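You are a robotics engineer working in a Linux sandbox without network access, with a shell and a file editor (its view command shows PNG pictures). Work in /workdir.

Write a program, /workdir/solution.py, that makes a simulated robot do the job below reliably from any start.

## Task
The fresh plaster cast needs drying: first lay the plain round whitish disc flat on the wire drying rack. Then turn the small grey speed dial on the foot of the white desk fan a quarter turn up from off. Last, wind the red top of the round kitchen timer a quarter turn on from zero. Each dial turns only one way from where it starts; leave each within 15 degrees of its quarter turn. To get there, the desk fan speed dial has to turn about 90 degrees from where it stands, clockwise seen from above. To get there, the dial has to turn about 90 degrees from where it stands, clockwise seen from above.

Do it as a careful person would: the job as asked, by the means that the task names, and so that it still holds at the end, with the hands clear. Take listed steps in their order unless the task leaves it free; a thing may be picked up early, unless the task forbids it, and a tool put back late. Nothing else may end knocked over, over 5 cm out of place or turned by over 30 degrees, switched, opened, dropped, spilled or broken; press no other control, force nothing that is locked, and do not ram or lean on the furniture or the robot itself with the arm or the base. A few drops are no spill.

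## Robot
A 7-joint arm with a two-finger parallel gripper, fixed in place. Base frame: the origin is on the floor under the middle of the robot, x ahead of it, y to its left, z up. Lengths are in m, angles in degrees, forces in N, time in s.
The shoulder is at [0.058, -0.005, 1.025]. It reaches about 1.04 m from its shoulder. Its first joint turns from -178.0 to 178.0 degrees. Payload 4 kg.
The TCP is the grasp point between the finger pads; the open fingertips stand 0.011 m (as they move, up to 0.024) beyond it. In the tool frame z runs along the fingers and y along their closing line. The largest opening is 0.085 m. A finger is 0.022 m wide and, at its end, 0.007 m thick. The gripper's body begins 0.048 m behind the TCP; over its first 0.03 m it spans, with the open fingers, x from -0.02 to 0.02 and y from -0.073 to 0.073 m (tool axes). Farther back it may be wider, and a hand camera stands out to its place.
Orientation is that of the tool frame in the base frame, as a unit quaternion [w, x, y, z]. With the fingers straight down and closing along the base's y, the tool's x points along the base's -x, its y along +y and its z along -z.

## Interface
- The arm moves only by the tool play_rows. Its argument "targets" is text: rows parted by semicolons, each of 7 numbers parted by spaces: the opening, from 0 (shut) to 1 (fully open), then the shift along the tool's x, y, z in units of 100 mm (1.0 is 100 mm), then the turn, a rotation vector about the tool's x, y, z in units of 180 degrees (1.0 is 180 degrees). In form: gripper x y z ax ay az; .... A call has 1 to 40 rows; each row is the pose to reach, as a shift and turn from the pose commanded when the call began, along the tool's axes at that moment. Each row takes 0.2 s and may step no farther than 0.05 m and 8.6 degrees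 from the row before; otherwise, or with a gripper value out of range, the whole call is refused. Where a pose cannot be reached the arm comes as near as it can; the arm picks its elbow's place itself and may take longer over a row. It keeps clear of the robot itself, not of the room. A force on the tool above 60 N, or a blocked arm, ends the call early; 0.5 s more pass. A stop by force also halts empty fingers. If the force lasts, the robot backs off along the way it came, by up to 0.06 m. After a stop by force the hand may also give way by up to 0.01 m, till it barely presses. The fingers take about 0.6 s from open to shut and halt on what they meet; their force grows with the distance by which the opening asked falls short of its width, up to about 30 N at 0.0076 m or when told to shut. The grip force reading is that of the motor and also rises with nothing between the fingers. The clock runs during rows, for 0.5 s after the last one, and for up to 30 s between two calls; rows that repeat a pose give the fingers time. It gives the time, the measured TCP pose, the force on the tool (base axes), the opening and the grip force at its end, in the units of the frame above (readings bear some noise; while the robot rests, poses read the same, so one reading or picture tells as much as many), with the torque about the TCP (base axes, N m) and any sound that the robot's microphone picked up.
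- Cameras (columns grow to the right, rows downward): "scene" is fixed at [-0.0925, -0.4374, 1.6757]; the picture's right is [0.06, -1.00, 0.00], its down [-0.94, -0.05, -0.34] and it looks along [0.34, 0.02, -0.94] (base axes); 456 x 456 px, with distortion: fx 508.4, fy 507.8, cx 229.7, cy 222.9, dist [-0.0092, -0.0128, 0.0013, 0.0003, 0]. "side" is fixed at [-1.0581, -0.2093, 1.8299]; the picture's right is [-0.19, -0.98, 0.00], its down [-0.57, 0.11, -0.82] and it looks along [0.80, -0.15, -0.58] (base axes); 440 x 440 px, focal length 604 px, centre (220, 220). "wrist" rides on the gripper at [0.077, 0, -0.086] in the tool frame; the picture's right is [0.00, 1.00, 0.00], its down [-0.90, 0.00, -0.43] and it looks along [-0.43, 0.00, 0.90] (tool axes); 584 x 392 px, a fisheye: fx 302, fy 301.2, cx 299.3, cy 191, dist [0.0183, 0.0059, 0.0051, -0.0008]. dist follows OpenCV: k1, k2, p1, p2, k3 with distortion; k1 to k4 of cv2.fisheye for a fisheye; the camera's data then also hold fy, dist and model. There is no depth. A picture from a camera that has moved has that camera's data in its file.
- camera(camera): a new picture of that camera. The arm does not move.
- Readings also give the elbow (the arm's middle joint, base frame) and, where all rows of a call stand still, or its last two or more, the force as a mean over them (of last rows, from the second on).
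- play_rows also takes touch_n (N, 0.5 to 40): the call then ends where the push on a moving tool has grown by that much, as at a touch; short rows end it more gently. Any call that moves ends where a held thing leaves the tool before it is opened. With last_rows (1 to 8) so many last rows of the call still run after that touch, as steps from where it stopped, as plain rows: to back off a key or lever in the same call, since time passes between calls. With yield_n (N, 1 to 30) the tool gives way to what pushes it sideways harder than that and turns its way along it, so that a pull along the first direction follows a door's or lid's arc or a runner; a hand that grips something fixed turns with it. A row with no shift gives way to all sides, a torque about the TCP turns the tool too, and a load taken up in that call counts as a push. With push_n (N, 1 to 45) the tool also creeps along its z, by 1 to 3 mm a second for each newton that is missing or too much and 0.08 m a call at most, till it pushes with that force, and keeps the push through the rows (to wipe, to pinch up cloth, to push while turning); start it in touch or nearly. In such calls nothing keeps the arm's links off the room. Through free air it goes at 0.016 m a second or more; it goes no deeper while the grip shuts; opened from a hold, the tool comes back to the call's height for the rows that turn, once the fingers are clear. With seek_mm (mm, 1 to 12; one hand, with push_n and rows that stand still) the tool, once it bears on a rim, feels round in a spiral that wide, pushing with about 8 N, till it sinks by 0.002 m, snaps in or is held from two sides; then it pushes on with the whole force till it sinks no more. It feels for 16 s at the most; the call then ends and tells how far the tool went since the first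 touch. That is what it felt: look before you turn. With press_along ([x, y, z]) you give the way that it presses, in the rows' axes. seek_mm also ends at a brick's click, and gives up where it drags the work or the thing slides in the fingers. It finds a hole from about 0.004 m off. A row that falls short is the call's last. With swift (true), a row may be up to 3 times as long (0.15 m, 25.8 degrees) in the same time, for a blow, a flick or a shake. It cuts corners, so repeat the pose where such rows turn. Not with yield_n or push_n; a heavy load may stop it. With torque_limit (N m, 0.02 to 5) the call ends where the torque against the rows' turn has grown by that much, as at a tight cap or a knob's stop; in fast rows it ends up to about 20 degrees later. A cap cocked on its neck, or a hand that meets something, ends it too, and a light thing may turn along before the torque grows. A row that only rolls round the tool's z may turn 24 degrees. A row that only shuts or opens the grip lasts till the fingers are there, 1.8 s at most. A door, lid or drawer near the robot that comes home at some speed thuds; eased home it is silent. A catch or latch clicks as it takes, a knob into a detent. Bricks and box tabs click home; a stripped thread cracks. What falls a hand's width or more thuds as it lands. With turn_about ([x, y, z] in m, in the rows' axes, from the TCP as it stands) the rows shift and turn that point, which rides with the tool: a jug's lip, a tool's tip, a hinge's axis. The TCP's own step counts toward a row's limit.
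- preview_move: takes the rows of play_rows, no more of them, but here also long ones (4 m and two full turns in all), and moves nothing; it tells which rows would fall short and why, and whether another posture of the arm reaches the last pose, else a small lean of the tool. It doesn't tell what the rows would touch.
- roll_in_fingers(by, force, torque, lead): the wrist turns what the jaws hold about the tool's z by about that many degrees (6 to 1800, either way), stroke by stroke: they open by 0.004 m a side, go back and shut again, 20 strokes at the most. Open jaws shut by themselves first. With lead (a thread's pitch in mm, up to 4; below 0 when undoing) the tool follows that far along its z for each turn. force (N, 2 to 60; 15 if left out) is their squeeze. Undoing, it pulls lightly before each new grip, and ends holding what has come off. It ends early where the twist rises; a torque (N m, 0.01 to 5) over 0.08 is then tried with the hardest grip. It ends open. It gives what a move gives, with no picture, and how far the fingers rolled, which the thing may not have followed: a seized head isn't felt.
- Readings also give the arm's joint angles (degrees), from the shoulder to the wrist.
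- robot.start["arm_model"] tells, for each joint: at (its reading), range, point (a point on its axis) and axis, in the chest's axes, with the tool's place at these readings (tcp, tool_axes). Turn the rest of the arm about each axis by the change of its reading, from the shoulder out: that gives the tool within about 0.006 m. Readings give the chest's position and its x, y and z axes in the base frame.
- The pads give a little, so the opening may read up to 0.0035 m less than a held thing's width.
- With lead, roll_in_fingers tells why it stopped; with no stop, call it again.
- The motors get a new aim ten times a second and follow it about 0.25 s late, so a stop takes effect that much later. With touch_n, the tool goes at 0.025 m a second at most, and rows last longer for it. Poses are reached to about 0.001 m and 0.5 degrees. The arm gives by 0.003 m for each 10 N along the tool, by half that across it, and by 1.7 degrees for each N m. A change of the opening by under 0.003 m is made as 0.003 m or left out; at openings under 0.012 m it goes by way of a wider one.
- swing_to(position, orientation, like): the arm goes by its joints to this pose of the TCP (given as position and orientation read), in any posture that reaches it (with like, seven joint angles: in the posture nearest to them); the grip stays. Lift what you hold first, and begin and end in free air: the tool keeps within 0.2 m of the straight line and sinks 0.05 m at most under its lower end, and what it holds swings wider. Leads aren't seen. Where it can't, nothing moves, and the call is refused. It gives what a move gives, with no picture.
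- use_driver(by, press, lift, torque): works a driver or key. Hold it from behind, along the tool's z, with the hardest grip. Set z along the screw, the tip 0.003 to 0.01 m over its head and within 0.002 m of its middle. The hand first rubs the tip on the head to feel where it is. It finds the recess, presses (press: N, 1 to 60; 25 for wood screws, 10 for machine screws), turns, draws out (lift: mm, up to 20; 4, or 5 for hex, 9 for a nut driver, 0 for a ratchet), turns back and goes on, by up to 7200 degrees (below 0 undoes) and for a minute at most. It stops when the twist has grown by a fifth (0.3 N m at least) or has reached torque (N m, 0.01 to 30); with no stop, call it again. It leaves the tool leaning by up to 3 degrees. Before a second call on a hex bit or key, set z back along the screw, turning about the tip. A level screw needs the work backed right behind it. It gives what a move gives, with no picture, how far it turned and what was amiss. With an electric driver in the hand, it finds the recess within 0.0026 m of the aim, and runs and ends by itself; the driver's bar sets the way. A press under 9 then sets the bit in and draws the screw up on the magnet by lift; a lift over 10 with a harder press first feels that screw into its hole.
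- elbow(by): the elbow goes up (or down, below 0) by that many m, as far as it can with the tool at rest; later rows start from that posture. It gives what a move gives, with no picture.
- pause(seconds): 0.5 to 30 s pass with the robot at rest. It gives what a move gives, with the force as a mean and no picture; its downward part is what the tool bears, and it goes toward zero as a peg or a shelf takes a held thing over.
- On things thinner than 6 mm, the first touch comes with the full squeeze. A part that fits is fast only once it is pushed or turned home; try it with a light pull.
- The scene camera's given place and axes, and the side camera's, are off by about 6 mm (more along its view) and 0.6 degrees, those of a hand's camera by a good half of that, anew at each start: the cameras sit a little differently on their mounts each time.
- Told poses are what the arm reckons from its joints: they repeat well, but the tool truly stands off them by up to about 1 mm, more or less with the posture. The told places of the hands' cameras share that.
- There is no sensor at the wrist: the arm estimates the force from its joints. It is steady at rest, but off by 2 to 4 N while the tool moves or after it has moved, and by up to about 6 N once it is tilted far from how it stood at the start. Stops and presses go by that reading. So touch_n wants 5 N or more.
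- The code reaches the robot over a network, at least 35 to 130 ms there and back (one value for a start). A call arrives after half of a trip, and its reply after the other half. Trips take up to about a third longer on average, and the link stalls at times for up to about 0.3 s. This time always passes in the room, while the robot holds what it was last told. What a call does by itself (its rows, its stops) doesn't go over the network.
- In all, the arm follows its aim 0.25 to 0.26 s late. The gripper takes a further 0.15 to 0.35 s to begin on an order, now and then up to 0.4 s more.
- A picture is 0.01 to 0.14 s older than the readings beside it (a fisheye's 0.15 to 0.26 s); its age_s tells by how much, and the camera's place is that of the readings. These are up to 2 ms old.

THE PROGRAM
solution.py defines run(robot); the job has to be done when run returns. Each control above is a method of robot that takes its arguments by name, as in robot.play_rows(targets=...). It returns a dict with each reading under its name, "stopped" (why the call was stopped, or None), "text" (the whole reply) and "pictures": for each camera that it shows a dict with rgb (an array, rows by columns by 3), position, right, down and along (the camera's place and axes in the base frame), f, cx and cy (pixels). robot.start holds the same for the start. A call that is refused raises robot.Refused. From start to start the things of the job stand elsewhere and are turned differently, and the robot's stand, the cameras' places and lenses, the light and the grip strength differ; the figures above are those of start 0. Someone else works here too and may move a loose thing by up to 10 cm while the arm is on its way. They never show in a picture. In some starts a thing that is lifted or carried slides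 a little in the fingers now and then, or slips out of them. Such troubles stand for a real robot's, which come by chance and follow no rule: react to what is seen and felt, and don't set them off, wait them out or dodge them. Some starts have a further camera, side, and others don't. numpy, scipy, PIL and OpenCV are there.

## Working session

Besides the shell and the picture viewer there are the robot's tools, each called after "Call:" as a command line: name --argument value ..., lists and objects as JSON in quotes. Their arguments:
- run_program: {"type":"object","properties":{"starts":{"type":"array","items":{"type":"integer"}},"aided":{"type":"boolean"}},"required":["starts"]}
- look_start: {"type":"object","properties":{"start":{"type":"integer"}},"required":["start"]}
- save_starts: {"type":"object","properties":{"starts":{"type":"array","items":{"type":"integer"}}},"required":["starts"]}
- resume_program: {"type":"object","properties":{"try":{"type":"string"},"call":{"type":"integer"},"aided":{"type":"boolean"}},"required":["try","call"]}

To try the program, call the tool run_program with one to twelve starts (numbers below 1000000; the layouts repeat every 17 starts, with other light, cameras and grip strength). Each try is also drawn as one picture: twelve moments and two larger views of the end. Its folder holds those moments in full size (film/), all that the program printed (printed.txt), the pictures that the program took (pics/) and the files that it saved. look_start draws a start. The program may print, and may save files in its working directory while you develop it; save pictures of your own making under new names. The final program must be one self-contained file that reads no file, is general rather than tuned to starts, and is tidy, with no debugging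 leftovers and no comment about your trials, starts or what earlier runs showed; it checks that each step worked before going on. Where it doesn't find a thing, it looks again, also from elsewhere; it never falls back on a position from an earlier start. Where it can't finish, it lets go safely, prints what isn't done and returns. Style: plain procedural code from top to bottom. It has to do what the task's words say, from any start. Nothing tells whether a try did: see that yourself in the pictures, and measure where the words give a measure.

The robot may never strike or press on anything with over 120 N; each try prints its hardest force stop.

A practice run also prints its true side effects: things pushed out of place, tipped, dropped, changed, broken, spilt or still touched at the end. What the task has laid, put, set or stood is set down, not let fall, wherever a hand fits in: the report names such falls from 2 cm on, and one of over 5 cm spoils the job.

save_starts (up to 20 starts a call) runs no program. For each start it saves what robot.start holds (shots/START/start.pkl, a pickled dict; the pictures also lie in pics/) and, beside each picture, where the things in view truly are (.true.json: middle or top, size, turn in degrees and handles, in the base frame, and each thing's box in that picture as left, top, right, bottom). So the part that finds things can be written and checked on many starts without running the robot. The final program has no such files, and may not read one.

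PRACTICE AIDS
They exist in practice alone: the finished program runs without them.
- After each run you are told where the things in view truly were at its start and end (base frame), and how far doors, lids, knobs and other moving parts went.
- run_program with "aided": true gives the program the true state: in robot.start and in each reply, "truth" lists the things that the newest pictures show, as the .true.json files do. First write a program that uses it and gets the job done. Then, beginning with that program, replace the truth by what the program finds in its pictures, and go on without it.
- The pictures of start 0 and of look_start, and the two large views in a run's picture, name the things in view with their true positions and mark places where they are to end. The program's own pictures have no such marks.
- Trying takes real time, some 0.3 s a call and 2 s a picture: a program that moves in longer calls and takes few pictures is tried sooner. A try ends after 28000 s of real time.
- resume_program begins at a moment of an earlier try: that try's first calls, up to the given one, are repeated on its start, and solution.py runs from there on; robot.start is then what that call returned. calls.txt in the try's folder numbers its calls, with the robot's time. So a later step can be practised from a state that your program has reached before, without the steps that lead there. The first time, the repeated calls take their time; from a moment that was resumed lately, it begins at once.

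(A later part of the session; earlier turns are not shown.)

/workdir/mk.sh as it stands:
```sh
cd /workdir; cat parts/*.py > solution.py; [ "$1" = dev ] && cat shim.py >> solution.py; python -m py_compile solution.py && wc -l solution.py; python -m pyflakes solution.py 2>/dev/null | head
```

```bash
cd /workdir && cat parts/5_job.py; cat shim.py
```

```text
# ---------------------------------------------------------------- getting one's bearings

def fit_fan(job, views):
    """Place the fan by its dial and its foot; False if they aren't where they were thought to be."""
    knob, knob_score = find_upright(views, KNOB, job["fan"], 0.04, BENCH_Z)
    foot, foot_score = find_upright(views, FOOT, knob[:3] + FOOT_BEHIND * level(job["fan_yaw"]), 0.03, BENCH_Z)
    behind = foot[:3] - knob[:3]
    if knob_score < KNOB["clear"] or foot_score < FOOT["clear"] or abs(np.linalg.norm(behind) - FOOT_BEHIND) > 0.012:
        return False
    job["fan"], job["fan_yaw"] = knob[:3], bearing(behind)
    return True


def find_fan(job):
    """Find the fan from afar, then go and see it from the front. Returns the views taken last."""
    base = job["arm"]["points"][0]
    middle = bearing(aim_of(make_view(job["robot"].start["pictures"]["scene"])) - base)
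    for turn in (None, 0.0, -35.0, 35.0, -70.0):
        draw_in(job)
        views = []
        if turn is not None:
            swing_round(job, middle + turn, middle + turn + 70.0)
            views.append(look(job))
        scene = make_view(job["robot"].camera(camera="scene")["pictures"]["scene"])
        place, yaw, score = max(map(spot_fan, views + [scene]), key=lambda found: found[2])
        if score < 0.85:
            continue
        job["fan"], job["fan_yaw"] = place, yaw
        swing_round(job, bearing(fan_point(job, -0.22, 0.0, 0.0) - base), yaw)
        look(job)
        front = look_at(job, fan_point(job, -0.08, -0.03, 0.03), [0.38], [22.0, 30.0], yaw + 170.0)
        if fit_fan(job, [front]):
            job["map_middle"] = fan_point(job, -0.15, -0.1, 0.0)
            return front, scene
    raise GiveUp("the fan wasn't found")


def take_stock(job):
    """Find the fan and the rack, and note where the cast and the timer seem to be."""
    front, scene = find_fan(job)
    for name, thing, z in (("cast", CAST, BENCH_Z + CAST_H / 2), ("timer", TIMER, BENCH_Z)):
        state, score = max((find_upright([view], thing, job["map_middle"], 0.4, z) for view in (front, scene)),
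                           key=lambda found: found[1])
        job[name] = state if score > thing["clear"] else None
    for spot in places_to_search(job, find_rack([front], job["map_middle"], 0.25)[0]):
        if update_rack(job, survey(job, spot - 0.08 * level(job["fan_yaw"])), spot, 0.2):
            return
    raise GiveUp("the drying rack wasn't found")


def update_rack(job, views, centre, reach):
    place, yaw, score = find_rack(views, centre, reach)
    if score > RACK_CLEAR:
        job["rack"], job["rack_yaw"] = place, yaw
    return score > RACK_CLEAR


def update_timer(job, views, centre, reach):
    state, score = find_upright(views, TIMER, centre, reach, BENCH_Z)
    if score > TIMER["clear"]:
        job["timer"] = state
    return score > TIMER["clear"]


def locate_cast(job):
    for spot in places_to_search(job, job["cast"]):
        views = survey(job, spot)
        update_timer(job, views, spot, 0.3)
        update_rack(job, views, job["rack"], 0.11)
        state, score = find_cast(views, spot, 0.25)
        if score > CAST["clear"]:
            job["cast"] = state
            return
    raise GiveUp("the cast wasn't found")


def locate_timer(job):
    for spot in places_to_search(job, job["timer"]):
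        if update_timer(job, survey(job, spot), spot, 0.25):
            return
    raise GiveUp("the timer wasn't found")


# ---------------------------------------------------------------- reaching for things

def grip_poses(centre, headings, leans, along, across=0.0):
    """Poses that have the centre this far along the fingers, and this far across them toward the camera."""
    axes = hand_axes(headings, leans)
    return np.c_[centre - along * axes[..., 2] - np.reshape(across, (-1, 1)) * axes[..., 0], headings, leans]


def dislike(job, headings, leans):
    """An extra cost for grips like those that have met with something."""
    return sum(6.0 * np.exp(-(wrap(headings - heading) / 25) ** 2 - ((leans - lean) / 15) ** 2)
               for heading, lean in job["blocked"])


def close_in(job, name, thing, route):
    """Follow a route to its last pose, watching the thing on the way.

    If it is no longer where it was, or the hand meets with something, draw back and return False.
    """
    if not follow(job, route[:-1]):
        return False
    planned = job[name]
    states = planned + upright(places_near(np.zeros(2), 0.13, 0.004), 0.0)
    for distance in (0.035, 0.0):
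        state, score = find_round([look(job)], thing, states, FLAT_SPREAD)
        if score > thing["clear"]:
            job[name] = state
        if score <= thing["clear"] or np.linalg.norm(state - planned) > 0.007:
            break
        if not move(job, backed_off(shifted(route[-1], (state - planned)[:3]), distance), 0.005, touch_n=9):
            job["blocked"].append(route[-1, 3:])
            break
    else:
        return True
    move(job, route[-2])
    return False


# ---------------------------------------------------------------- the cast

def lean_along(state, headings):
    """The leans at which the fingers point along the cast's axis."""
    axis = axis_of(state)
    return -np.degrees(np.arctan2(level(headings) @ axis, axis[2]))


def route_to_cast(job):
    """A route to a grip on the cast's rim, with the fingertips just short of its underside."""
    headings, leans = grid(headings_round(job, 10.0), np.arange(-50.0, 41.0, 10.0)).T
    axis, askew = axis_of(job["cast"]), leans - lean_along(job["cast"], headings)
    twist, slant = np.abs(level(headings + 90.0) @ axis), np.sin(np.radians(askew))
    rise = 0.0025 + np.abs(slant) * (0.011 - 0.008 * np.abs(slant)) - CAST_H / 2
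    grips = grip_poses(job["cast"][:3] + rise[:, None] * axis, headings, leans, tip_reach(2 * CAST_R), 0.008 * slant)
    extra = (askew / 35) ** 2 + 8 * twist + dislike(job, headings, leans)
    fit = (twist < 0.25) & (np.abs(askew) < 45)
    touch = ("cast", "bench") + (("rack",) if job["cast"][2] > BENCH_Z + CAST_H else ())
    return route_to(job, [backed_off(grips[fit], 0.09), grips[fit]], extra[fit], touch=touch)


def route_to_slide(job, length):
    """A slide that takes the cast into the open, and a route that brings the shut fingertips just over its top."""
    slides = length * level(np.arange(0.0, 360.0, 10.0))
    paths = job["cast"][:3] + slides[:, None] * np.linspace(0.0, 1.0, 12)[:, None]
    gaps = np.minimum(from_low_things(job, paths, ("cast", "bench")), from_clutter(job, paths)) - CAST_R
    cost = np.linalg.norm(paths[:, -1] - job["rack"], axis=1) + 3 * np.maximum(0.045 - gaps[:, -1], 0)
    cost += 100 * np.maximum(np.minimum(gaps[:, 0], 0.01) - gaps.min(1), 0)
    slide, axis = slides[cost.argmin()], axis_of(job["cast"])
    spot = job["cast"][:3] + 0.018 * (slide - (slide @ axis) * axis) / length + (CAST_H / 2 + 0.003) * axis
    headings, leans = grid(headings_round(job, 10.0), np.arange(-50.0, 41.0, 10.0)).T
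    presses = grip_poses(spot, headings, leans, tip_reach(0.0), 0.011 * np.sign(leans))
    extra = (leans / 50) ** 2 + dislike(job, headings, leans)
    legs = [backed_off(presses, 0.09), presses, shifted(presses, slide)]
    return slide, route_to(job, legs, extra, opening=0.0, touch=("cast",))


def slide_cast(job):
    """Draw the cast out of a spot that is too tight for the open fingers, with the shut ones on its top."""
    for length in (0.1, 0.07, 0.04):
        slide, route = route_to_slide(job, length)
        if route is None:
            continue
        set_opening(job, 0.0)
        if close_in(job, "cast", CAST, route[:-1]):
            height = job["pose"][2]
            press_down(job, 7.0)
            if move(job, shifted(job["pose"], slide), 0.006):
                job["cast"] = job["cast"] + upright(slide, 0.0)
            move(job, np.r_[job["pose"][:2], height + 0.005, job["pose"][3:]])
            move(job, backed_off(job["pose"], 0.09))
        set_opening(job, MAX_OPENING)
        return
    raise GiveUp("there is no free way to the cast")


def route_to_rack(job, cast):
    """A low route that brings the held cast just over the rack, as level as the hand can hold it there."""
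    pose, side = job["pose"], level(job["rack_yaw"] + 90.0)
    goal = job["rack"] + 0.03 * side * np.sign(side @ level(job["fan_yaw"] + 90.0)) + CARRY_H * UP
    headings, tilts, aside, up = grid(headings_round(job, 15.0), [-15.0, 0.0, 15.0],
                                      np.arange(-0.08, 0.081, 0.04), [0.0, 0.03]).T
    leans = pose[4] - lean_along(cast, pose[3]) + tilts
    axes = hand_axes(pose[3], pose[4])
    places = goal + 0.0006 * np.abs(tilts)[:, None] * UP - hand_axes(headings, leans) @ ((cast[:3] - pose[:3]) @ axes)
    ends = np.c_[places, headings, leans]
    bends = shifted((pose + ends) / 2, aside[:, None] * level(bearing(goal - cast[:3]) + 90.0) + up[:, None] * UP)
    laid = shifted(ends, -0.012 * UP)
    rim = cast[:3] + 0.027 * np.cross(axis_of(cast), level(np.arange(0.0, 360.0, 30.0)))
    load = np.c_[(rim - pose[:3]) @ axes, np.full(len(rim), 0.008)]
    return best_route(job, [bends, ends, laid, backed_off(laid, 0.09)], np.abs(tilts) / 5 + 100 * up,
                      MAX_OPENING, ("rack",), load)


def carry_cast(job):
    """Lift the gripped cast and carry it over the rack, for as long as it stays held."""
    cast, job["cast"] = job["cast"], None
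    lift = max(BENCH_Z + CARRY_H + CAST_R * np.linalg.norm(cast[3:]) - cast[2], 0.012) * UP
    if move(job, shifted(job["pose"], lift), 0.015) and holds(job, 2 * CAST_R):
        route = route_to_rack(job, shifted(cast, lift))
        if route is not None:
            follow(job, route[:2], step=0.025)


def set_down(job):
    """If the hand holds the cast, lower it till it rests on something."""
    if holds(job, 2 * CAST_R):
        move(job, shifted(job["pose"], (BENCH_Z + 0.005 - job["pose"][2]) * UP), 0.002, touch_n=6)


def let_go(job, distance=0.09):
    set_opening(job, MAX_OPENING)
    move(job, backed_off(job["pose"], distance))


def lies_on_rack(job):
    state = job["cast"]
    within = np.abs((state[:3] - job["rack"]) @ turned(job["rack_yaw"]))[:2] < RACK_HALF - CAST_R + 0.005
    return within.all() and abs(state[2] - BENCH_Z - RACK_H - CAST_H / 2) < 0.007 and np.linalg.norm(state[3:]) < 0.1


def lay_cast(job):
    for _ in range(10):
        locate_cast(job)
        if lies_on_rack(job):
            return
        route = route_to_cast(job)
        if route is None:
            slide_cast(job)
        elif close_in(job, "cast", CAST, route):
            set_opening(job, 0.0)
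            if holds(job, 2 * CAST_R):
                carry_cast(job)
                set_down(job)
            job["cast"] = upright(job["pose"], BENCH_Z + CAST_H / 2)
            let_go(job)
    raise GiveUp("the cast doesn't stay on the rack")


# ---------------------------------------------------------------- the dials

def route_to_dial(job, centre, angle, strokes, leans, along, touch, rise=0.0):
    """A route to a grip on a dial from which the hand can sweep its share of the angle, and the number of strokes.

    The more the hand leans, the higher it grips, by up to rise.
    """
    headings, leans, counts = grid(headings_round(job, 5.0), leans, strokes).T
    centres = centre + rise * np.abs(np.sin(np.radians(leans)))[:, None] * UP
    sweep = [grip_poses(centres, headings - share * angle / counts, leans, along) for share in np.linspace(0, 1, 5)]
    extra = (leans / 25) ** 2 + 2 * counts + dislike(job, headings, leans)
    route = route_to(job, [backed_off(sweep[0], 0.07)] + sweep, extra, touch=touch)
    return (None, 0) if route is None else (route[:4], round(angle / (route[3, 3] - route[-1, 3])))


def sweep_about(job, centre, angle):
    """Turn the hand clockwise about the vertical through the centre; True if it got all the way."""
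    turns = np.linspace(0.0, angle, int(abs(angle) / 4.5) + 2)[1:]
    places = [centre + turned(-turn) @ (job["pose"][:3] - centre) for turn in turns]
    return play(job, np.c_[places, job["pose"][3] - turns, np.full(len(turns), job["pose"][4])])


def read_fan_dial(job):
    """Look at the fan's dial from close by: the way its pointer points."""
    views = []
    for _ in range(3):
        views.append(look_at(job, job["fan"] + KNOB_H * UP, [0.17, 0.2], [44.0, 52.0], job["fan_yaw"] + 180.0, views,
                             [0.0, 12.0]))
        knob, score = find_upright(views[-1:], KNOB, job["fan"], 0.01, BENCH_Z)
        pointer, clearness = pointer_bearing(views[-1], knob[:3])
        if score > KNOB["clear"] and clearness > 0.07:
            job["fan"] = knob[:3]
            return pointer
    raise GiveUp("the pointer of the fan's dial can't be read")


def turn_fan_dial(job):
    job["blocked"] = []
    off, missing = read_fan_dial(job), 90.0
    for _ in range(4):
        centre = job["fan"] + KNOB_H * UP
        set_opening(job, 0.05)
        least = int(np.ceil(abs(missing) / 31))
        route, strokes = route_to_dial(job, centre, missing, (least, least + 2, 3 * least), [45.0, 47.0, 49.0], 0.015, ("fan",))
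        if route is None:
            raise GiveUp("there is no free way to the fan's dial")
        if follow(job, route[:-1]) and move(job, route[-1], 0.005, touch_n=9):
            for stroke in range(strokes):
                set_opening(job, 0.0)
                went = holds(job, 2 * KNOB_R) and sweep_about(job, centre, missing / strokes)
                set_opening(job, 0.05)
                if not (went and sweep_about(job, centre, -missing / strokes)):
                    break
        else:
            job["blocked"].append(route[-1, 3:])
        move(job, backed_off(job["pose"], 0.06))
        set_opening(job, MAX_OPENING)
        missing = 90.0 - wrap(off - read_fan_dial(job))
        if abs(missing) < 9.0:
            return
    raise GiveUp("the fan's dial doesn't come to its quarter turn")


def read_timer_mark(job, likely):
    """The way that the red mark on the timer's body points, or None if it can't be seen from any side."""
    for turn in (0.0, 90.0, -90.0, 180.0):
        view = look_at(job, job["timer"][:3] + 0.03 * UP, [0.2, 0.25, 0.3], [30.0, 40.0], likely + turn,
                       drops=[0.0, 20.0, 38.0])
        mark = mark_bearing(view, job["timer"][:3]) if update_timer(job, [view], job["timer"], 0.02) else None
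        if mark is not None:
            return mark
    return None


def wind_stroke(job, angle):
    """Grip the timer's top and turn it, pressing down so that its body stays put. Returns how far it was turned."""
    start = job["pose"]
    set_opening(job, 0.0)
    if holds(job, 2 * TIMER_R):
        press_down(job, 14.0)
        sweep_about(job, job["timer"][:3], angle)
        move(job, shifted(job["pose"], (start[2] - job["pose"][2]) / 2 * UP))
    set_opening(job, MAX_OPENING)
    move(job, np.r_[job["pose"][:2], start[2], job["pose"][3:]])
    return start[3] - job["pose"][3]


def wind_timer(job):
    job["blocked"] = []
    missing = 91.0
    for _ in range(8):
        locate_timer(job)
        mark = read_timer_mark(job, job["fan_yaw"] - 90.0)
        centre = job["timer"][:3] + TIMER_GRIP * UP
        route, strokes = route_to_dial(job, centre, missing, (1, 2, 3), np.arange(-40.0, 41.0, 10.0), 0.012,
                                       ("timer",), 0.011)
        if route is None:
            raise GiveUp("there is no free way to the timer")
        if not close_in(job, "timer", TIMER, route):
            continue
        share = missing / strokes
        for stroke in range(strokes):
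            missing -= wind_stroke(job, share)
            if stroke == strokes - 1 or not sweep_about(job, job["timer"][:3], job["pose"][3] - route[-1, 3]):
                break
        move(job, backed_off(job["pose"], 0.07))
        now = None if mark is None else read_timer_mark(job, mark)
        missing += 0.0 if now is None else wrap(mark - now)
        if abs(missing) < 7.0:
            return
    raise GiveUp("the timer doesn't come to its quarter turn")


# ---------------------------------------------------------------- the job

def run(robot):
    job = {"robot": robot, "arm": arm_model(robot.start), "pose": np.zeros(5), "opening": MAX_OPENING,
           "finger_pictures": [robot.start["pictures"]["wrist"]], "mount": (CAMERA_PLACE, CAMERA_AXES),
           "fan": None, "rack": None, "cast": None, "timer": None, "clutter": None, "tops": 0.0, "blocked": []}
    take_reading(job, robot.start)
    to_do = ["lay the cast on the rack", "turn the fan's dial", "wind the timer"]
    try:
        take_stock(job)
        for step in (lay_cast, turn_fan_dial, wind_timer):
            step(job)
            to_do.pop(0)
        look_at(job, job["cast"][:3], [0.3], [16.0, 30.0])
    except (GiveUp, robot.Refused) as reason:
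        print(f"Stopped: {reason}. Not done: {', '.join(to_do)}.")
        if job["opening"] < MAX_OPENING:
            set_down(job)
            let_go(job)


# ---- development shim
import pickle, time
_D={'log':[],'T':{},'ev':[],'name':'stock'}
class _Rob:
    def __init__(s,r): s.r=r; s.start=r.start; s.Refused=r.Refused; s.last=r.start
    def __getattr__(s,n):
        f=getattr(s.r,n)
        def g(**k):
            out=f(**k)
            for t in out.get('truth') or []: _D['T'][t['name']+('_top' if 'top' in t else '')]=t
            if n=='camera':
                import inspect
                fs=[x.function for x in inspect.stack()[1:6] if x.function not in('look','look_at','w','g')]
                _D['log'].append(dict(name=fs[0],cam=k['camera'],pic=out['pictures'][k['camera']],reply={a:b for a,b in s.last.items() if a not in('truth','pictures','text')},known=dict(_D['T'])))
            else:
                s.last=out
                if out.get('stopped'): _ev('STOP',out['stopped'][:70],out['ft_force'])
                elif np.linalg.norm(out['ft_force'])>11: _ev('force',np.round(out['ft_force']))
            return out
        return g
def _ev(*a):
    with np.printoptions(precision=3,suppress=True,linewidth=200):
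        _D['ev'].append('%3d %5.1f '%(len(_D['log'])-1,_D['rob'].last['time_s'])+' '.join(('%.3f'%x if isinstance(x,(float,np.floating)) else str(x)) for x in a))
def _wrap(name,show):
    f=globals()[name]
    def w(*a,**k):
        t=time.time(); out=f(*a,**k); _ev(name,*show(a,out),'(%.1fs)'%(time.time()-t)); return out
    globals()[name]=w
_n={id(CAST):'CAST',id(KNOB):'KNOB',id(FOOT):'FOOT',id(TIMER):'TIMER'}
_key={'CAST':'fresh round cast','KNOB':'desk fan speed dial','FOOT':'desk fan','TIMER':'dial'}
def _err(n,st):
    t=_D['T'].get(_key[n])
    return ('err',((st[:3]-t['centre'])*1000).round(1)[:3 if n=='CAST' else 2],'tilt %.0f/%s'%(np.degrees(np.arcsin(min(1,np.linalg.norm(st[3:])))),t.get('tilt')) if n=='CAST' else '') if t else (st,)
_wrap('find_round',lambda a,o:(_n[id(a[1])],len(a[0]),o[1],*_err(_n[id(a[1])],o[0])))
_wrap('spot_fan',lambda a,o:o); _wrap('find_rack',lambda a,o:o); _wrap('best_route',lambda a,o:(None if o is None else o[-1],))
_wrap('slide_cast',lambda a,o:()); _wrap('set_down',lambda a,o:(a[0]['pose'],)); _wrap('close_in',lambda a,o:(o,)); _wrap('pointer_bearing',lambda a,o:(*o,_D['T'].get('desk fan speed dial',{}).get('now')))
_wrap('mark_bearing',lambda a,o:(o,_D['T'].get('dial',{}).get('now'),_D['T'].get('kitchen timer',{}).get('yaw'))); _wrap('press_down',lambda a,o:(o,a[0]['reply']['ft_force']))
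_wrap('set_opening',lambda a,o:(o,)); _wrap('lies_on_rack',lambda a,o:(o,))
_mc=map_clutter
def map_clutter(job,views):
    _mc(job,views); _D.setdefault('maps',[]).append((len(_D['log']),job['map_middle'],np.float16(job['tops'])))
_run=run
def run(robot):
    _D['rob']=_Rob(robot)
    for t in robot.start.get('truth') or []: _D['T'][t['name']+('_top' if 'top' in t else '')]=t
    try: _run(_D['rob'])
    finally:
        open('ev.txt','w').write('\n'.join(_D['ev'])+'\n')
        pickle.dump(dict(log=_D['log'],start=robot.start,maps=_D.get('maps')),open('log.pkl','wb'))
```

```bash
cd /workdir && sh mk.sh dev
```

```text
1187 solution.py
```

Call:
run_program --starts '[13,14,12,9,11,5]' --aided true

```text
start 13: the program ran to its end; ended at 229 s after 141 calls; force stops 0; side effects: none; picture: runs/015_start13/film.png
truly, at the start (base frame, m): fresh round cast middle [0.337, -0.67, 0.748], turned 68.0 degrees; drying rack top [0.145, -0.435, 0.771], turned 0.0 degrees; desk fan speed dial middle [0.293, -0.485, 0.781], turned to 0.0 degrees (shut 0.0, open 120.0); dial middle [0.224, -0.705, 0.788], turned to 0.0 degrees (shut 0.0, open 355.0); desk fan vanes middle [0.308, -0.485, 1.006], turned to -0.0 degrees (shut 0.0, open 360.0); desk fan head middle [0.38, -0.485, 1.006], turned to 0.0 degrees (shut 0.0, open 25.0); desk fan middle [0.355, -0.485, 0.876], turned 0.0 degrees; desk fan plug middle [0.526, -0.6, 0.9], turned -90.0 degrees; drying rack middle [0.145, -0.434, 0.756], turned 0.0 degrees; desk fan cord middle [0.498, -0.572, 0.777]
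truly, at the end (base frame, m): fresh round cast middle [0.144, -0.406, 0.779], turned 127.0 degrees; drying rack top [0.145, -0.435, 0.771], turned 0.0 degrees; desk fan speed dial middle [0.293, -0.485, 0.781], turned to 89.9 degrees (shut 0.0, open 120.0); dial middle [0.227, -0.708, 0.788], turned to 83.9 degrees (shut 0.0, open 355.0); desk fan vanes middle [0.308, -0.485, 1.006], turned to 21186.6 degrees (shut 0.0, open 360.0); drying rack middle [0.145, -0.434, 0.756], turned 0.0 degrees; alginate jar lid middle [-0.05, -0.405, 0.842], turned 0.0 degrees; desk fan head middle [0.38, -0.485, 1.006], turned to 0.2 degrees (shut 0.0, open 25.0); alginate jar middle [-0.05, -0.405, 0.792], turned 0.0 degrees; powder spoon middle [-0.015, -0.525, 0.749], turned 4.0 degrees; desk fan middle [0.355, -0.485, 0.876], turned 0.0 degrees; plaster jar lid middle [-0.165, -0.405, 0.842], turned 0.0 degrees; square mould middle [0.105, -0.66, 0.755], turned 8.0 degrees; mixing stick middle [-0.156, -0.512, 0.811], turned 0.0 degrees; plaster jar middle [-0.165, -0.405, 0.792], turned 0.0 degrees; mixing stick middle [-0.156, -0.535, 0.811], turned 0.0 degrees
truly, parts that move: desk fan speed dial turns from 0 (shut) to 120 (open) degrees: 0 at the start, 0 to 89.9 on the way, 89.9 at the end; dial turns from 0 (shut) to 355 (open) degrees: 0 at the start, 0 to 85.4 on the way, 83.9 at the end; desk fan vanes turns from 0 (shut) to 360 (open) degrees: -0 at the start, -0 to 21186.6 on the way, 21186.6 at the end; desk fan head turns from 0 (shut) to 25 (open) degrees: 0 at the start, 0 to 0.2 on the way, 0.2 at the end; vibrator plate slides from 0 (shut) to 3 (open) mm: -0 at the start, -0 to -0 on the way, -0 at the end; kitchen scale tare button slides from 0 (shut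) to 2 (open) mm: -0 at the start, -0 to -0 on the way, -0 at the end

start 14: the program ran to its end; ended at 280 s after 162 calls; force stops 0; side effects: none; picture: runs/015_start14/film.png
truly, at the start (base frame, m): fresh round cast middle [0.573, -0.099, 0.748], turned 45.0 degrees; drying rack top [0.481, 0.007, 0.771], turned 45.0 degrees; desk fan speed dial middle [0.621, 0.076, 0.781], turned to 0.0 degrees (shut 0.0, open 120.0); dial middle [0.732, -0.36, 0.788], turned to 0.0 degrees (shut 0.0, open 355.0); desk fan vanes middle [0.632, 0.087, 1.006], turned to -0.0 degrees (shut 0.0, open 360.0); desk fan head middle [0.682, 0.137, 1.006], turned to 0.0 degrees (shut 0.0, open 25.0); desk fan middle [0.665, 0.12, 0.876], turned 45.0 degrees; drying rack middle [0.48, 0.007, 0.756], turned 45.0 degrees; desk fan plug middle [0.867, 0.16, 0.9], turned -45.0 degrees; alginate jar lid middle [0.322, -0.11, 0.842], turned 45.0 degrees; desk fan cord middle [0.827, 0.16, 0.777]
truly, at the end (base frame, m): fresh round cast middle [0.459, 0.028, 0.779], turned 75.0 degrees; drying rack top [0.481, 0.007, 0.771], turned 45.0 degrees; desk fan speed dial middle [0.621, 0.076, 0.781], turned to 89.6 degrees (shut 0.0, open 120.0); dial middle [0.737, -0.361, 0.788], turned to 84.5 degrees (shut 0.0, open 355.0); alginate jar lid middle [0.322, -0.11, 0.842], turned 45.0 degrees; drying rack middle [0.48, 0.007, 0.756], turned 45.0 degrees; desk fan vanes middle [0.632, 0.087, 1.006], turned to 21489.5 degrees (shut 0.0, open 360.0); alginate jar middle [0.322, -0.11, 0.792], turned 45.0 degrees; powder spoon middle [0.431, -0.17, 0.749], turned 49.0 degrees; plaster jar lid middle [0.24, -0.191, 0.842], turned 45.0 degrees; desk fan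 head middle [0.682, 0.137, 1.006], turned to 0.2 degrees (shut 0.0, open 25.0); plaster jar middle [0.24, -0.191, 0.792], turned 45.0 degrees; mixing stick middle [0.322, -0.261, 0.811], turned 45.0 degrees; mixing stick middle [0.338, -0.277, 0.811], turned 45.0 degrees; mixing stick middle [0.355, -0.293, 0.811], turned 45.0 degrees; desk fan middle [0.665, 0.12, 0.876], turned 45.0 degrees
truly, parts that move: desk fan speed dial turns from 0 (shut) to 120 (open) degrees: 0 at the start, 0 to 89.6 on the way, 89.6 at the end; dial turns from 0 (shut) to 355 (open) degrees: 0 at the start, 0 to 85.7 on the way, 84.5 at the end; desk fan vanes turns from 0 (shut) to 360 (open) degrees: -0 at the start, -0 to 21489.5 on the way, 21489.5 at the end; desk fan head turns from 0 (shut) to 25 (open) degrees: 0 at the start, 0 to 0.2 on the way, 0.2 at the end; kitchen scale tare button slides from 0 (shut) to 2 (open) mm: -0 at the start, -0 to -0 on the way, -0 at the end; vibrator plate slides from 0 (shut) to 3 (open) mm: -0 at the start, -0 to -0 on the way, -0 at the end; vibrator switch turns from -12 (shut) to 12 (open) degrees: -12 at the start, -12 to -12 on the way, -12 at the end; vibrator speed dial turns from -80 (shut) to 80 (open) degrees: -80 at the start, -80 to -80 on the way, -80 at the end

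start 12: the program ran to its end; ended at 278 s after 195 calls; force stops 0; side effects: none; picture: runs/015_start12/film.png
truly, at the start (base frame, m): fresh round cast middle [0.085, -0.625, 0.748], turned 0.0 degrees; drying rack top [0.095, -0.485, 0.771], turned 0.0 degrees; desk fan speed dial middle [0.243, -0.535, 0.781], turned to 0.0 degrees (shut 0.0, open 120.0); dial middle [0.191, -0.741, 0.788], turned to 0.0 degrees (shut 0.0, open 355.0); desk fan vanes middle [0.258, -0.535, 1.006], turned to -0.0 degrees (shut 0.0, open 360.0); alginate jar lid middle [-0.1, -0.455, 0.842], turned 0.0 degrees; desk fan head middle [0.33, -0.535, 1.006], turned to 0.0 degrees (shut 0.0, open 25.0); drying rack middle [0.095, -0.484, 0.756], turned 0.0 degrees; alginate jar middle [-0.1, -0.455, 0.792], turned 0.0 degrees; plaster jar lid middle [-0.215, -0.455, 0.842], turned 0.0 degrees; powder spoon middle [-0.065, -0.575, 0.749], turned 4.0 degrees; plaster jar middle [-0.215, -0.455, 0.792], turned 0.0 degrees; mixing stick middle [-0.206, -0.562, 0.811], turned 0.0 degrees
truly, at the end (base frame, m): fresh round cast middle [0.091, -0.454, 0.779], turned 101.0 degrees; drying rack top [0.095, -0.485, 0.771], turned 0.0 degrees; desk fan speed dial middle [0.243, -0.535, 0.781], turned to 91.2 degrees (shut 0.0, open 120.0); dial middle [0.193, -0.746, 0.788], turned to 87.3 degrees (shut 0.0, open 355.0); alginate jar lid middle [-0.1, -0.455, 0.842], turned 0.0 degrees; drying rack middle [0.095, -0.484, 0.756], turned 0.0 degrees; desk fan vanes middle [0.258, -0.535, 1.006], turned to 22551.3 degrees (shut 0.0, open 360.0); alginate jar middle [-0.1, -0.455, 0.792], turned 0.0 degrees; powder spoon middle [-0.065, -0.575, 0.749], turned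 4.0 degrees; desk fan head middle [0.33, -0.535, 1.006], turned to 0.2 degrees (shut 0.0, open 25.0); plaster jar lid middle [-0.215, -0.455, 0.842], turned 0.0 degrees; plaster jar middle [-0.215, -0.455, 0.792], turned 0.0 degrees; mixing stick middle [-0.206, -0.562, 0.811], turned 0.0 degrees; desk fan middle [0.305, -0.535, 0.876], turned 0.0 degrees; mixing stick middle [-0.206, -0.585, 0.811], turned 0.0 degrees; mixing stick middle [-0.206, -0.608, 0.811], turned 0.0 degrees
truly, parts that move: desk fan speed dial turns from 0 (shut) to 120 (open) degrees: 0 at the start, 0 to 91.2 on the way, 91.2 at the end; dial turns from 0 (shut) to 355 (open) degrees: 0 at the start, 0 to 88.8 on the way, 87.3 at the end; desk fan vanes turns from 0 (shut) to 360 (open) degrees: -0 at the start, -0 to 22551.3 on the way, 22551.3 at the end; desk fan head turns from 0 (shut) to 25 (open) degrees: 0 at the start, 0 to 0.2 on the way, 0.2 at the end; vibrator plate slides from 0 (shut) to 3 (open) mm: -0 at the start, -0 to -0 on the way, -0 at the end; kitchen scale tare button slides from 0 (shut) to 2 (open) mm: -0 at the start, -0 to -0 on the way, -0 at the end

start 9: the program ran to its end; ended at 230 s after 147 calls; force stops 0; side effects: none; picture: runs/015_start9/film.png
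truly, at the start (base frame, m): fresh round cast middle [0.205, -0.755, 0.748], turned 91.0 degrees; drying rack top [0.095, -0.485, 0.771], turned 0.0 degrees; desk fan speed dial middle [0.243, -0.535, 0.781], turned to 0.0 degrees (shut 0.0, open 120.0); dial middle [-0.014, -0.68, 0.788], turned to 0.0 degrees (shut 0.0, open 355.0); desk fan vanes middle [0.258, -0.535, 1.006], turned to -0.0 degrees (shut 0.0, open 360.0); desk fan head middle [0.33, -0.535, 1.006], turned to 0.0 degrees (shut 0.0, open 25.0); drying rack middle [0.095, -0.484, 0.756], turned 0.0 degrees; alginate jar lid middle [-0.1, -0.455, 0.842], turned 0.0 degrees; desk fan middle [0.305, -0.535, 0.876], turned 0.0 degrees; alginate jar middle [-0.1, -0.455, 0.792], turned 0.0 degrees; powder spoon middle [-0.065, -0.575, 0.749], turned 4.0 degrees; plaster jar lid middle [-0.215, -0.455, 0.842], turned 0.0 degrees; kitchen timer middle [-0.014, -0.68, 0.757], turned 0.0 degrees; square mould middle [0.055, -0.71, 0.755], turned 8.0 degrees; desk fan plug middle [0.476, -0.65, 0.9], turned -90.0 degrees; mixing stick middle [-0.206, -0.562, 0.811], turned 0.0 degrees
truly, at the end (base frame, m): fresh round cast middle [0.094, -0.455, 0.779], turned 168.0 degrees; drying rack top [0.095, -0.485, 0.771], turned 0.0 degrees; desk fan speed dial middle [0.243, -0.535, 0.781], turned to 89.7 degrees (shut 0.0, open 120.0); dial middle [-0.013, -0.681, 0.788], turned to 89.2 degrees (shut 0.0, open 355.0); desk fan vanes middle [0.258, -0.535, 1.006], turned to 22449.1 degrees (shut 0.0, open 360.0); drying rack middle [0.095, -0.484, 0.756], turned 0.0 degrees; alginate jar lid middle [-0.1, -0.455, 0.842], turned 0.0 degrees; desk fan head middle [0.33, -0.535, 1.006], turned to 0.2 degrees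 (shut 0.0, open 25.0); alginate jar middle [-0.1, -0.455, 0.792], turned 0.0 degrees; powder spoon middle [-0.065, -0.575, 0.749], turned 4.0 degrees; desk fan middle [0.305, -0.535, 0.876], turned 0.0 degrees; kitchen timer middle [-0.013, -0.681, 0.757], turned -1.0 degrees; plaster jar lid middle [-0.215, -0.455, 0.842], turned 0.0 degrees; square mould middle [0.055, -0.71, 0.755], turned 8.0 degrees; mixing stick middle [-0.206, -0.562, 0.811], turned 0.0 degrees; plaster jar middle [-0.215, -0.455, 0.792], turned 0.0 degrees
truly, parts that move: desk fan speed dial turns from 0 (shut) to 120 (open) degrees: 0 at the start, 0 to 89.7 on the way, 89.7 at the end; dial turns from 0 (shut) to 355 (open) degrees: 0 at the start, 0 to 90.8 on the way, 89.2 at the end; desk fan vanes turns from 0 (shut) to 360 (open) degrees: -0 at the start, -0 to 22449.1 on the way, 22449.1 at the end; desk fan head turns from 0 (shut) to 25 (open) degrees: 0 at the start, 0 to 0.2 on the way, 0.2 at the end; vibrator plate slides from 0 (shut) to 3 (open) mm: -0 at the start, -0 to -0 on the way, -0 at the end; kitchen scale tare button slides from 0 (shut) to 2 (open) mm: -0 at the start, -0 to -0 on the way, -0 at the end

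start 11: the program ran to its end; ended at 257 s after 150 calls; force stops 0; side effects: none; picture: runs/015_start11/film.png
truly, at the start (base frame, m): fresh round cast middle [0.195, -0.698, 0.748], turned -123.0 degrees; drying rack top [0.095, -0.435, 0.771], turned 0.0 degrees; desk fan speed dial middle [0.243, -0.485, 0.781], turned to 0.0 degrees (shut 0.0, open 120.0); dial middle [-0.014, -0.63, 0.788], turned to 0.0 degrees (shut 0.0, open 355.0); desk fan vanes middle [0.258, -0.485, 1.006], turned to -0.0 degrees (shut 0.0, open 360.0); alginate jar lid middle [-0.1, -0.405, 0.842], turned 0.0 degrees; desk fan head middle [0.33, -0.485, 1.006], turned to 0.0 degrees (shut 0.0, open 25.0); drying rack middle [0.095, -0.434, 0.756], turned 0.0 degrees; alginate jar middle [-0.1, -0.405, 0.792], turned 0.0 degrees; plaster jar lid middle [-0.215, -0.405, 0.842], turned 0.0 degrees; powder spoon middle [-0.065, -0.525, 0.749], turned 4.0 degrees; mixing stick middle [-0.206, -0.512, 0.811], turned 0.0 degrees; plaster jar middle [-0.215, -0.405, 0.792], turned 0.0 degrees; mixing stick middle [-0.206, -0.535, 0.811], turned 0.0 degrees; mixing stick middle [-0.206, -0.558, 0.811], turned 0.0 degrees; desk fan middle [0.305, -0.485, 0.876], turned 0.0 degrees
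truly, at the end (base frame, m): fresh round cast middle [0.093, -0.431, 0.779], turned -109.0 degrees; drying rack top [0.094, -0.434, 0.771], turned 0.0 degrees; desk fan speed dial middle [0.243, -0.485, 0.781], turned to 90.1 degrees (shut 0.0, open 120.0); dial middle [-0.013, -0.632, 0.788], turned to 87.6 degrees (shut 0.0, open 355.0); desk fan vanes middle [0.258, -0.485, 1.006], turned to 22602.5 degrees (shut 0.0, open 360.0); drying rack middle [0.094, -0.434, 0.756], turned 0.0 degrees; desk fan head middle [0.33, -0.485, 1.006], turned to 0.2 degrees (shut 0.0, open 25.0); alginate jar lid middle [-0.1, -0.405, 0.842], turned 0.0 degrees; powder spoon middle [-0.065, -0.525, 0.749], turned 4.0 degrees; kitchen timer middle [-0.013, -0.632, 0.757], turned -2.0 degrees; alginate jar middle [-0.1, -0.405, 0.792], turned 0.0 degrees; square mould middle [0.055, -0.66, 0.755], turned 8.0 degrees; desk fan middle [0.305, -0.485, 0.876], turned 0.0 degrees; mixing stick middle [-0.206, -0.512, 0.811], turned 0.0 degrees; plaster jar lid middle [-0.215, -0.405, 0.842], turned 0.0 degrees; mixing stick middle [-0.206, -0.535, 0.811], turned 0.0 degrees
truly, parts that move: desk fan speed dial turns from 0 (shut) to 120 (open) degrees: 0 at the start, 0 to 90.1 on the way, 90.1 at the end; dial turns from 0 (shut) to 355 (open) degrees: 0 at the start, 0 to 89.3 on the way, 87.6 at the end; desk fan vanes turns from 0 (shut) to 360 (open) degrees: -0 at the start, -0 to 22602.5 on the way, 22602.5 at the end; desk fan head turns from 0 (shut) to 25 (open) degrees: 0 at the start, 0 to 0.2 on the way, 0.2 at the end; vibrator plate slides from 0 (shut) to 3 (open) mm: -0 at the start, -0 to -0 on the way, -0 at the end; kitchen scale tare button slides from 0 (shut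) to 2 (open) mm: -0 at the start, -0 to -0 on the way, -0 at the end

start 5: the program ran to its end; ended at 222 s after 128 calls; force stops 0; side effects: none; picture: runs/015_start5/film.png
truly, at the start (base frame, m): fresh round cast middle [0.19, -0.694, 0.748], turned 117.0 degrees; drying rack top [0.095, -0.435, 0.771], turned 0.0 degrees; desk fan speed dial middle [0.243, -0.485, 0.781], turned to 0.0 degrees (shut 0.0, open 120.0); dial middle [-0.014, -0.63, 0.788], turned to 0.0 degrees (shut 0.0, open 355.0); desk fan head middle [0.33, -0.485, 1.006], turned to 0.0 degrees (shut 0.0, open 25.0); desk fan vanes middle [0.258, -0.485, 1.006], turned to -0.0 degrees (shut 0.0, open 360.0); desk fan middle [0.305, -0.485, 0.876], turned 0.0 degrees; desk fan plug middle [0.476, -0.6, 0.9], turned -90.0 degrees; drying rack middle [0.095, -0.434, 0.756], turned 0.0 degrees; desk fan cord middle [0.448, -0.572, 0.777]
truly, at the end (base frame, m): fresh round cast middle [0.098, -0.434, 0.779], turned 132.0 degrees; drying rack top [0.095, -0.435, 0.771], turned 0.0 degrees; desk fan speed dial middle [0.243, -0.485, 0.781], turned to 91.2 degrees (shut 0.0, open 120.0); dial middle [-0.014, -0.632, 0.788], turned to 88.3 degrees (shut 0.0, open 355.0); desk fan vanes middle [0.258, -0.485, 1.006], turned to 22602.5 degrees (shut 0.0, open 360.0); drying rack middle [0.095, -0.434, 0.756], turned 0.0 degrees; desk fan head middle [0.33, -0.485, 1.006], turned to 0.2 degrees (shut 0.0, open 25.0); alginate jar lid middle [-0.1, -0.405, 0.842], turned 0.0 degrees; powder spoon middle [-0.065, -0.525, 0.749], turned 4.0 degrees; alginate jar middle [-0.1, -0.405, 0.792], turned 0.0 degrees; desk fan middle [0.305, -0.485, 0.876], turned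 0.0 degrees; kitchen timer middle [-0.014, -0.632, 0.757], turned -1.0 degrees; square mould middle [0.055, -0.66, 0.755], turned 8.0 degrees; plaster jar lid middle [-0.215, -0.405, 0.842], turned 0.0 degrees; mixing stick middle [-0.206, -0.512, 0.811], turned 0.0 degrees; mixing stick middle [-0.206, -0.535, 0.811], turned 0.0 degrees
truly, parts that move: desk fan speed dial turns from 0 (shut) to 120 (open) degrees: 0 at the start, 0 to 91.3 on the way, 91.2 at the end; dial turns from 0 (shut) to 355 (open) degrees: 0 at the start, 0 to 89.9 on the way, 88.3 at the end; desk fan head turns from 0 (shut) to 25 (open) degrees: 0 at the start, 0 to 0.2 on the way, 0.2 at the end; desk fan vanes turns from 0 (shut) to 360 (open) degrees: -0 at the start, -0 to 22602.5 on the way, 22602.5 at the end; vibrator plate slides from 0 (shut) to 3 (open) mm: -0 at the start, -0 to -0 on the way, -0 at the end; kitchen scale tare button slides from 0 (shut) to 2 (open) mm: -0 at the start, -0 to -0 on the way, -0 at the end
```

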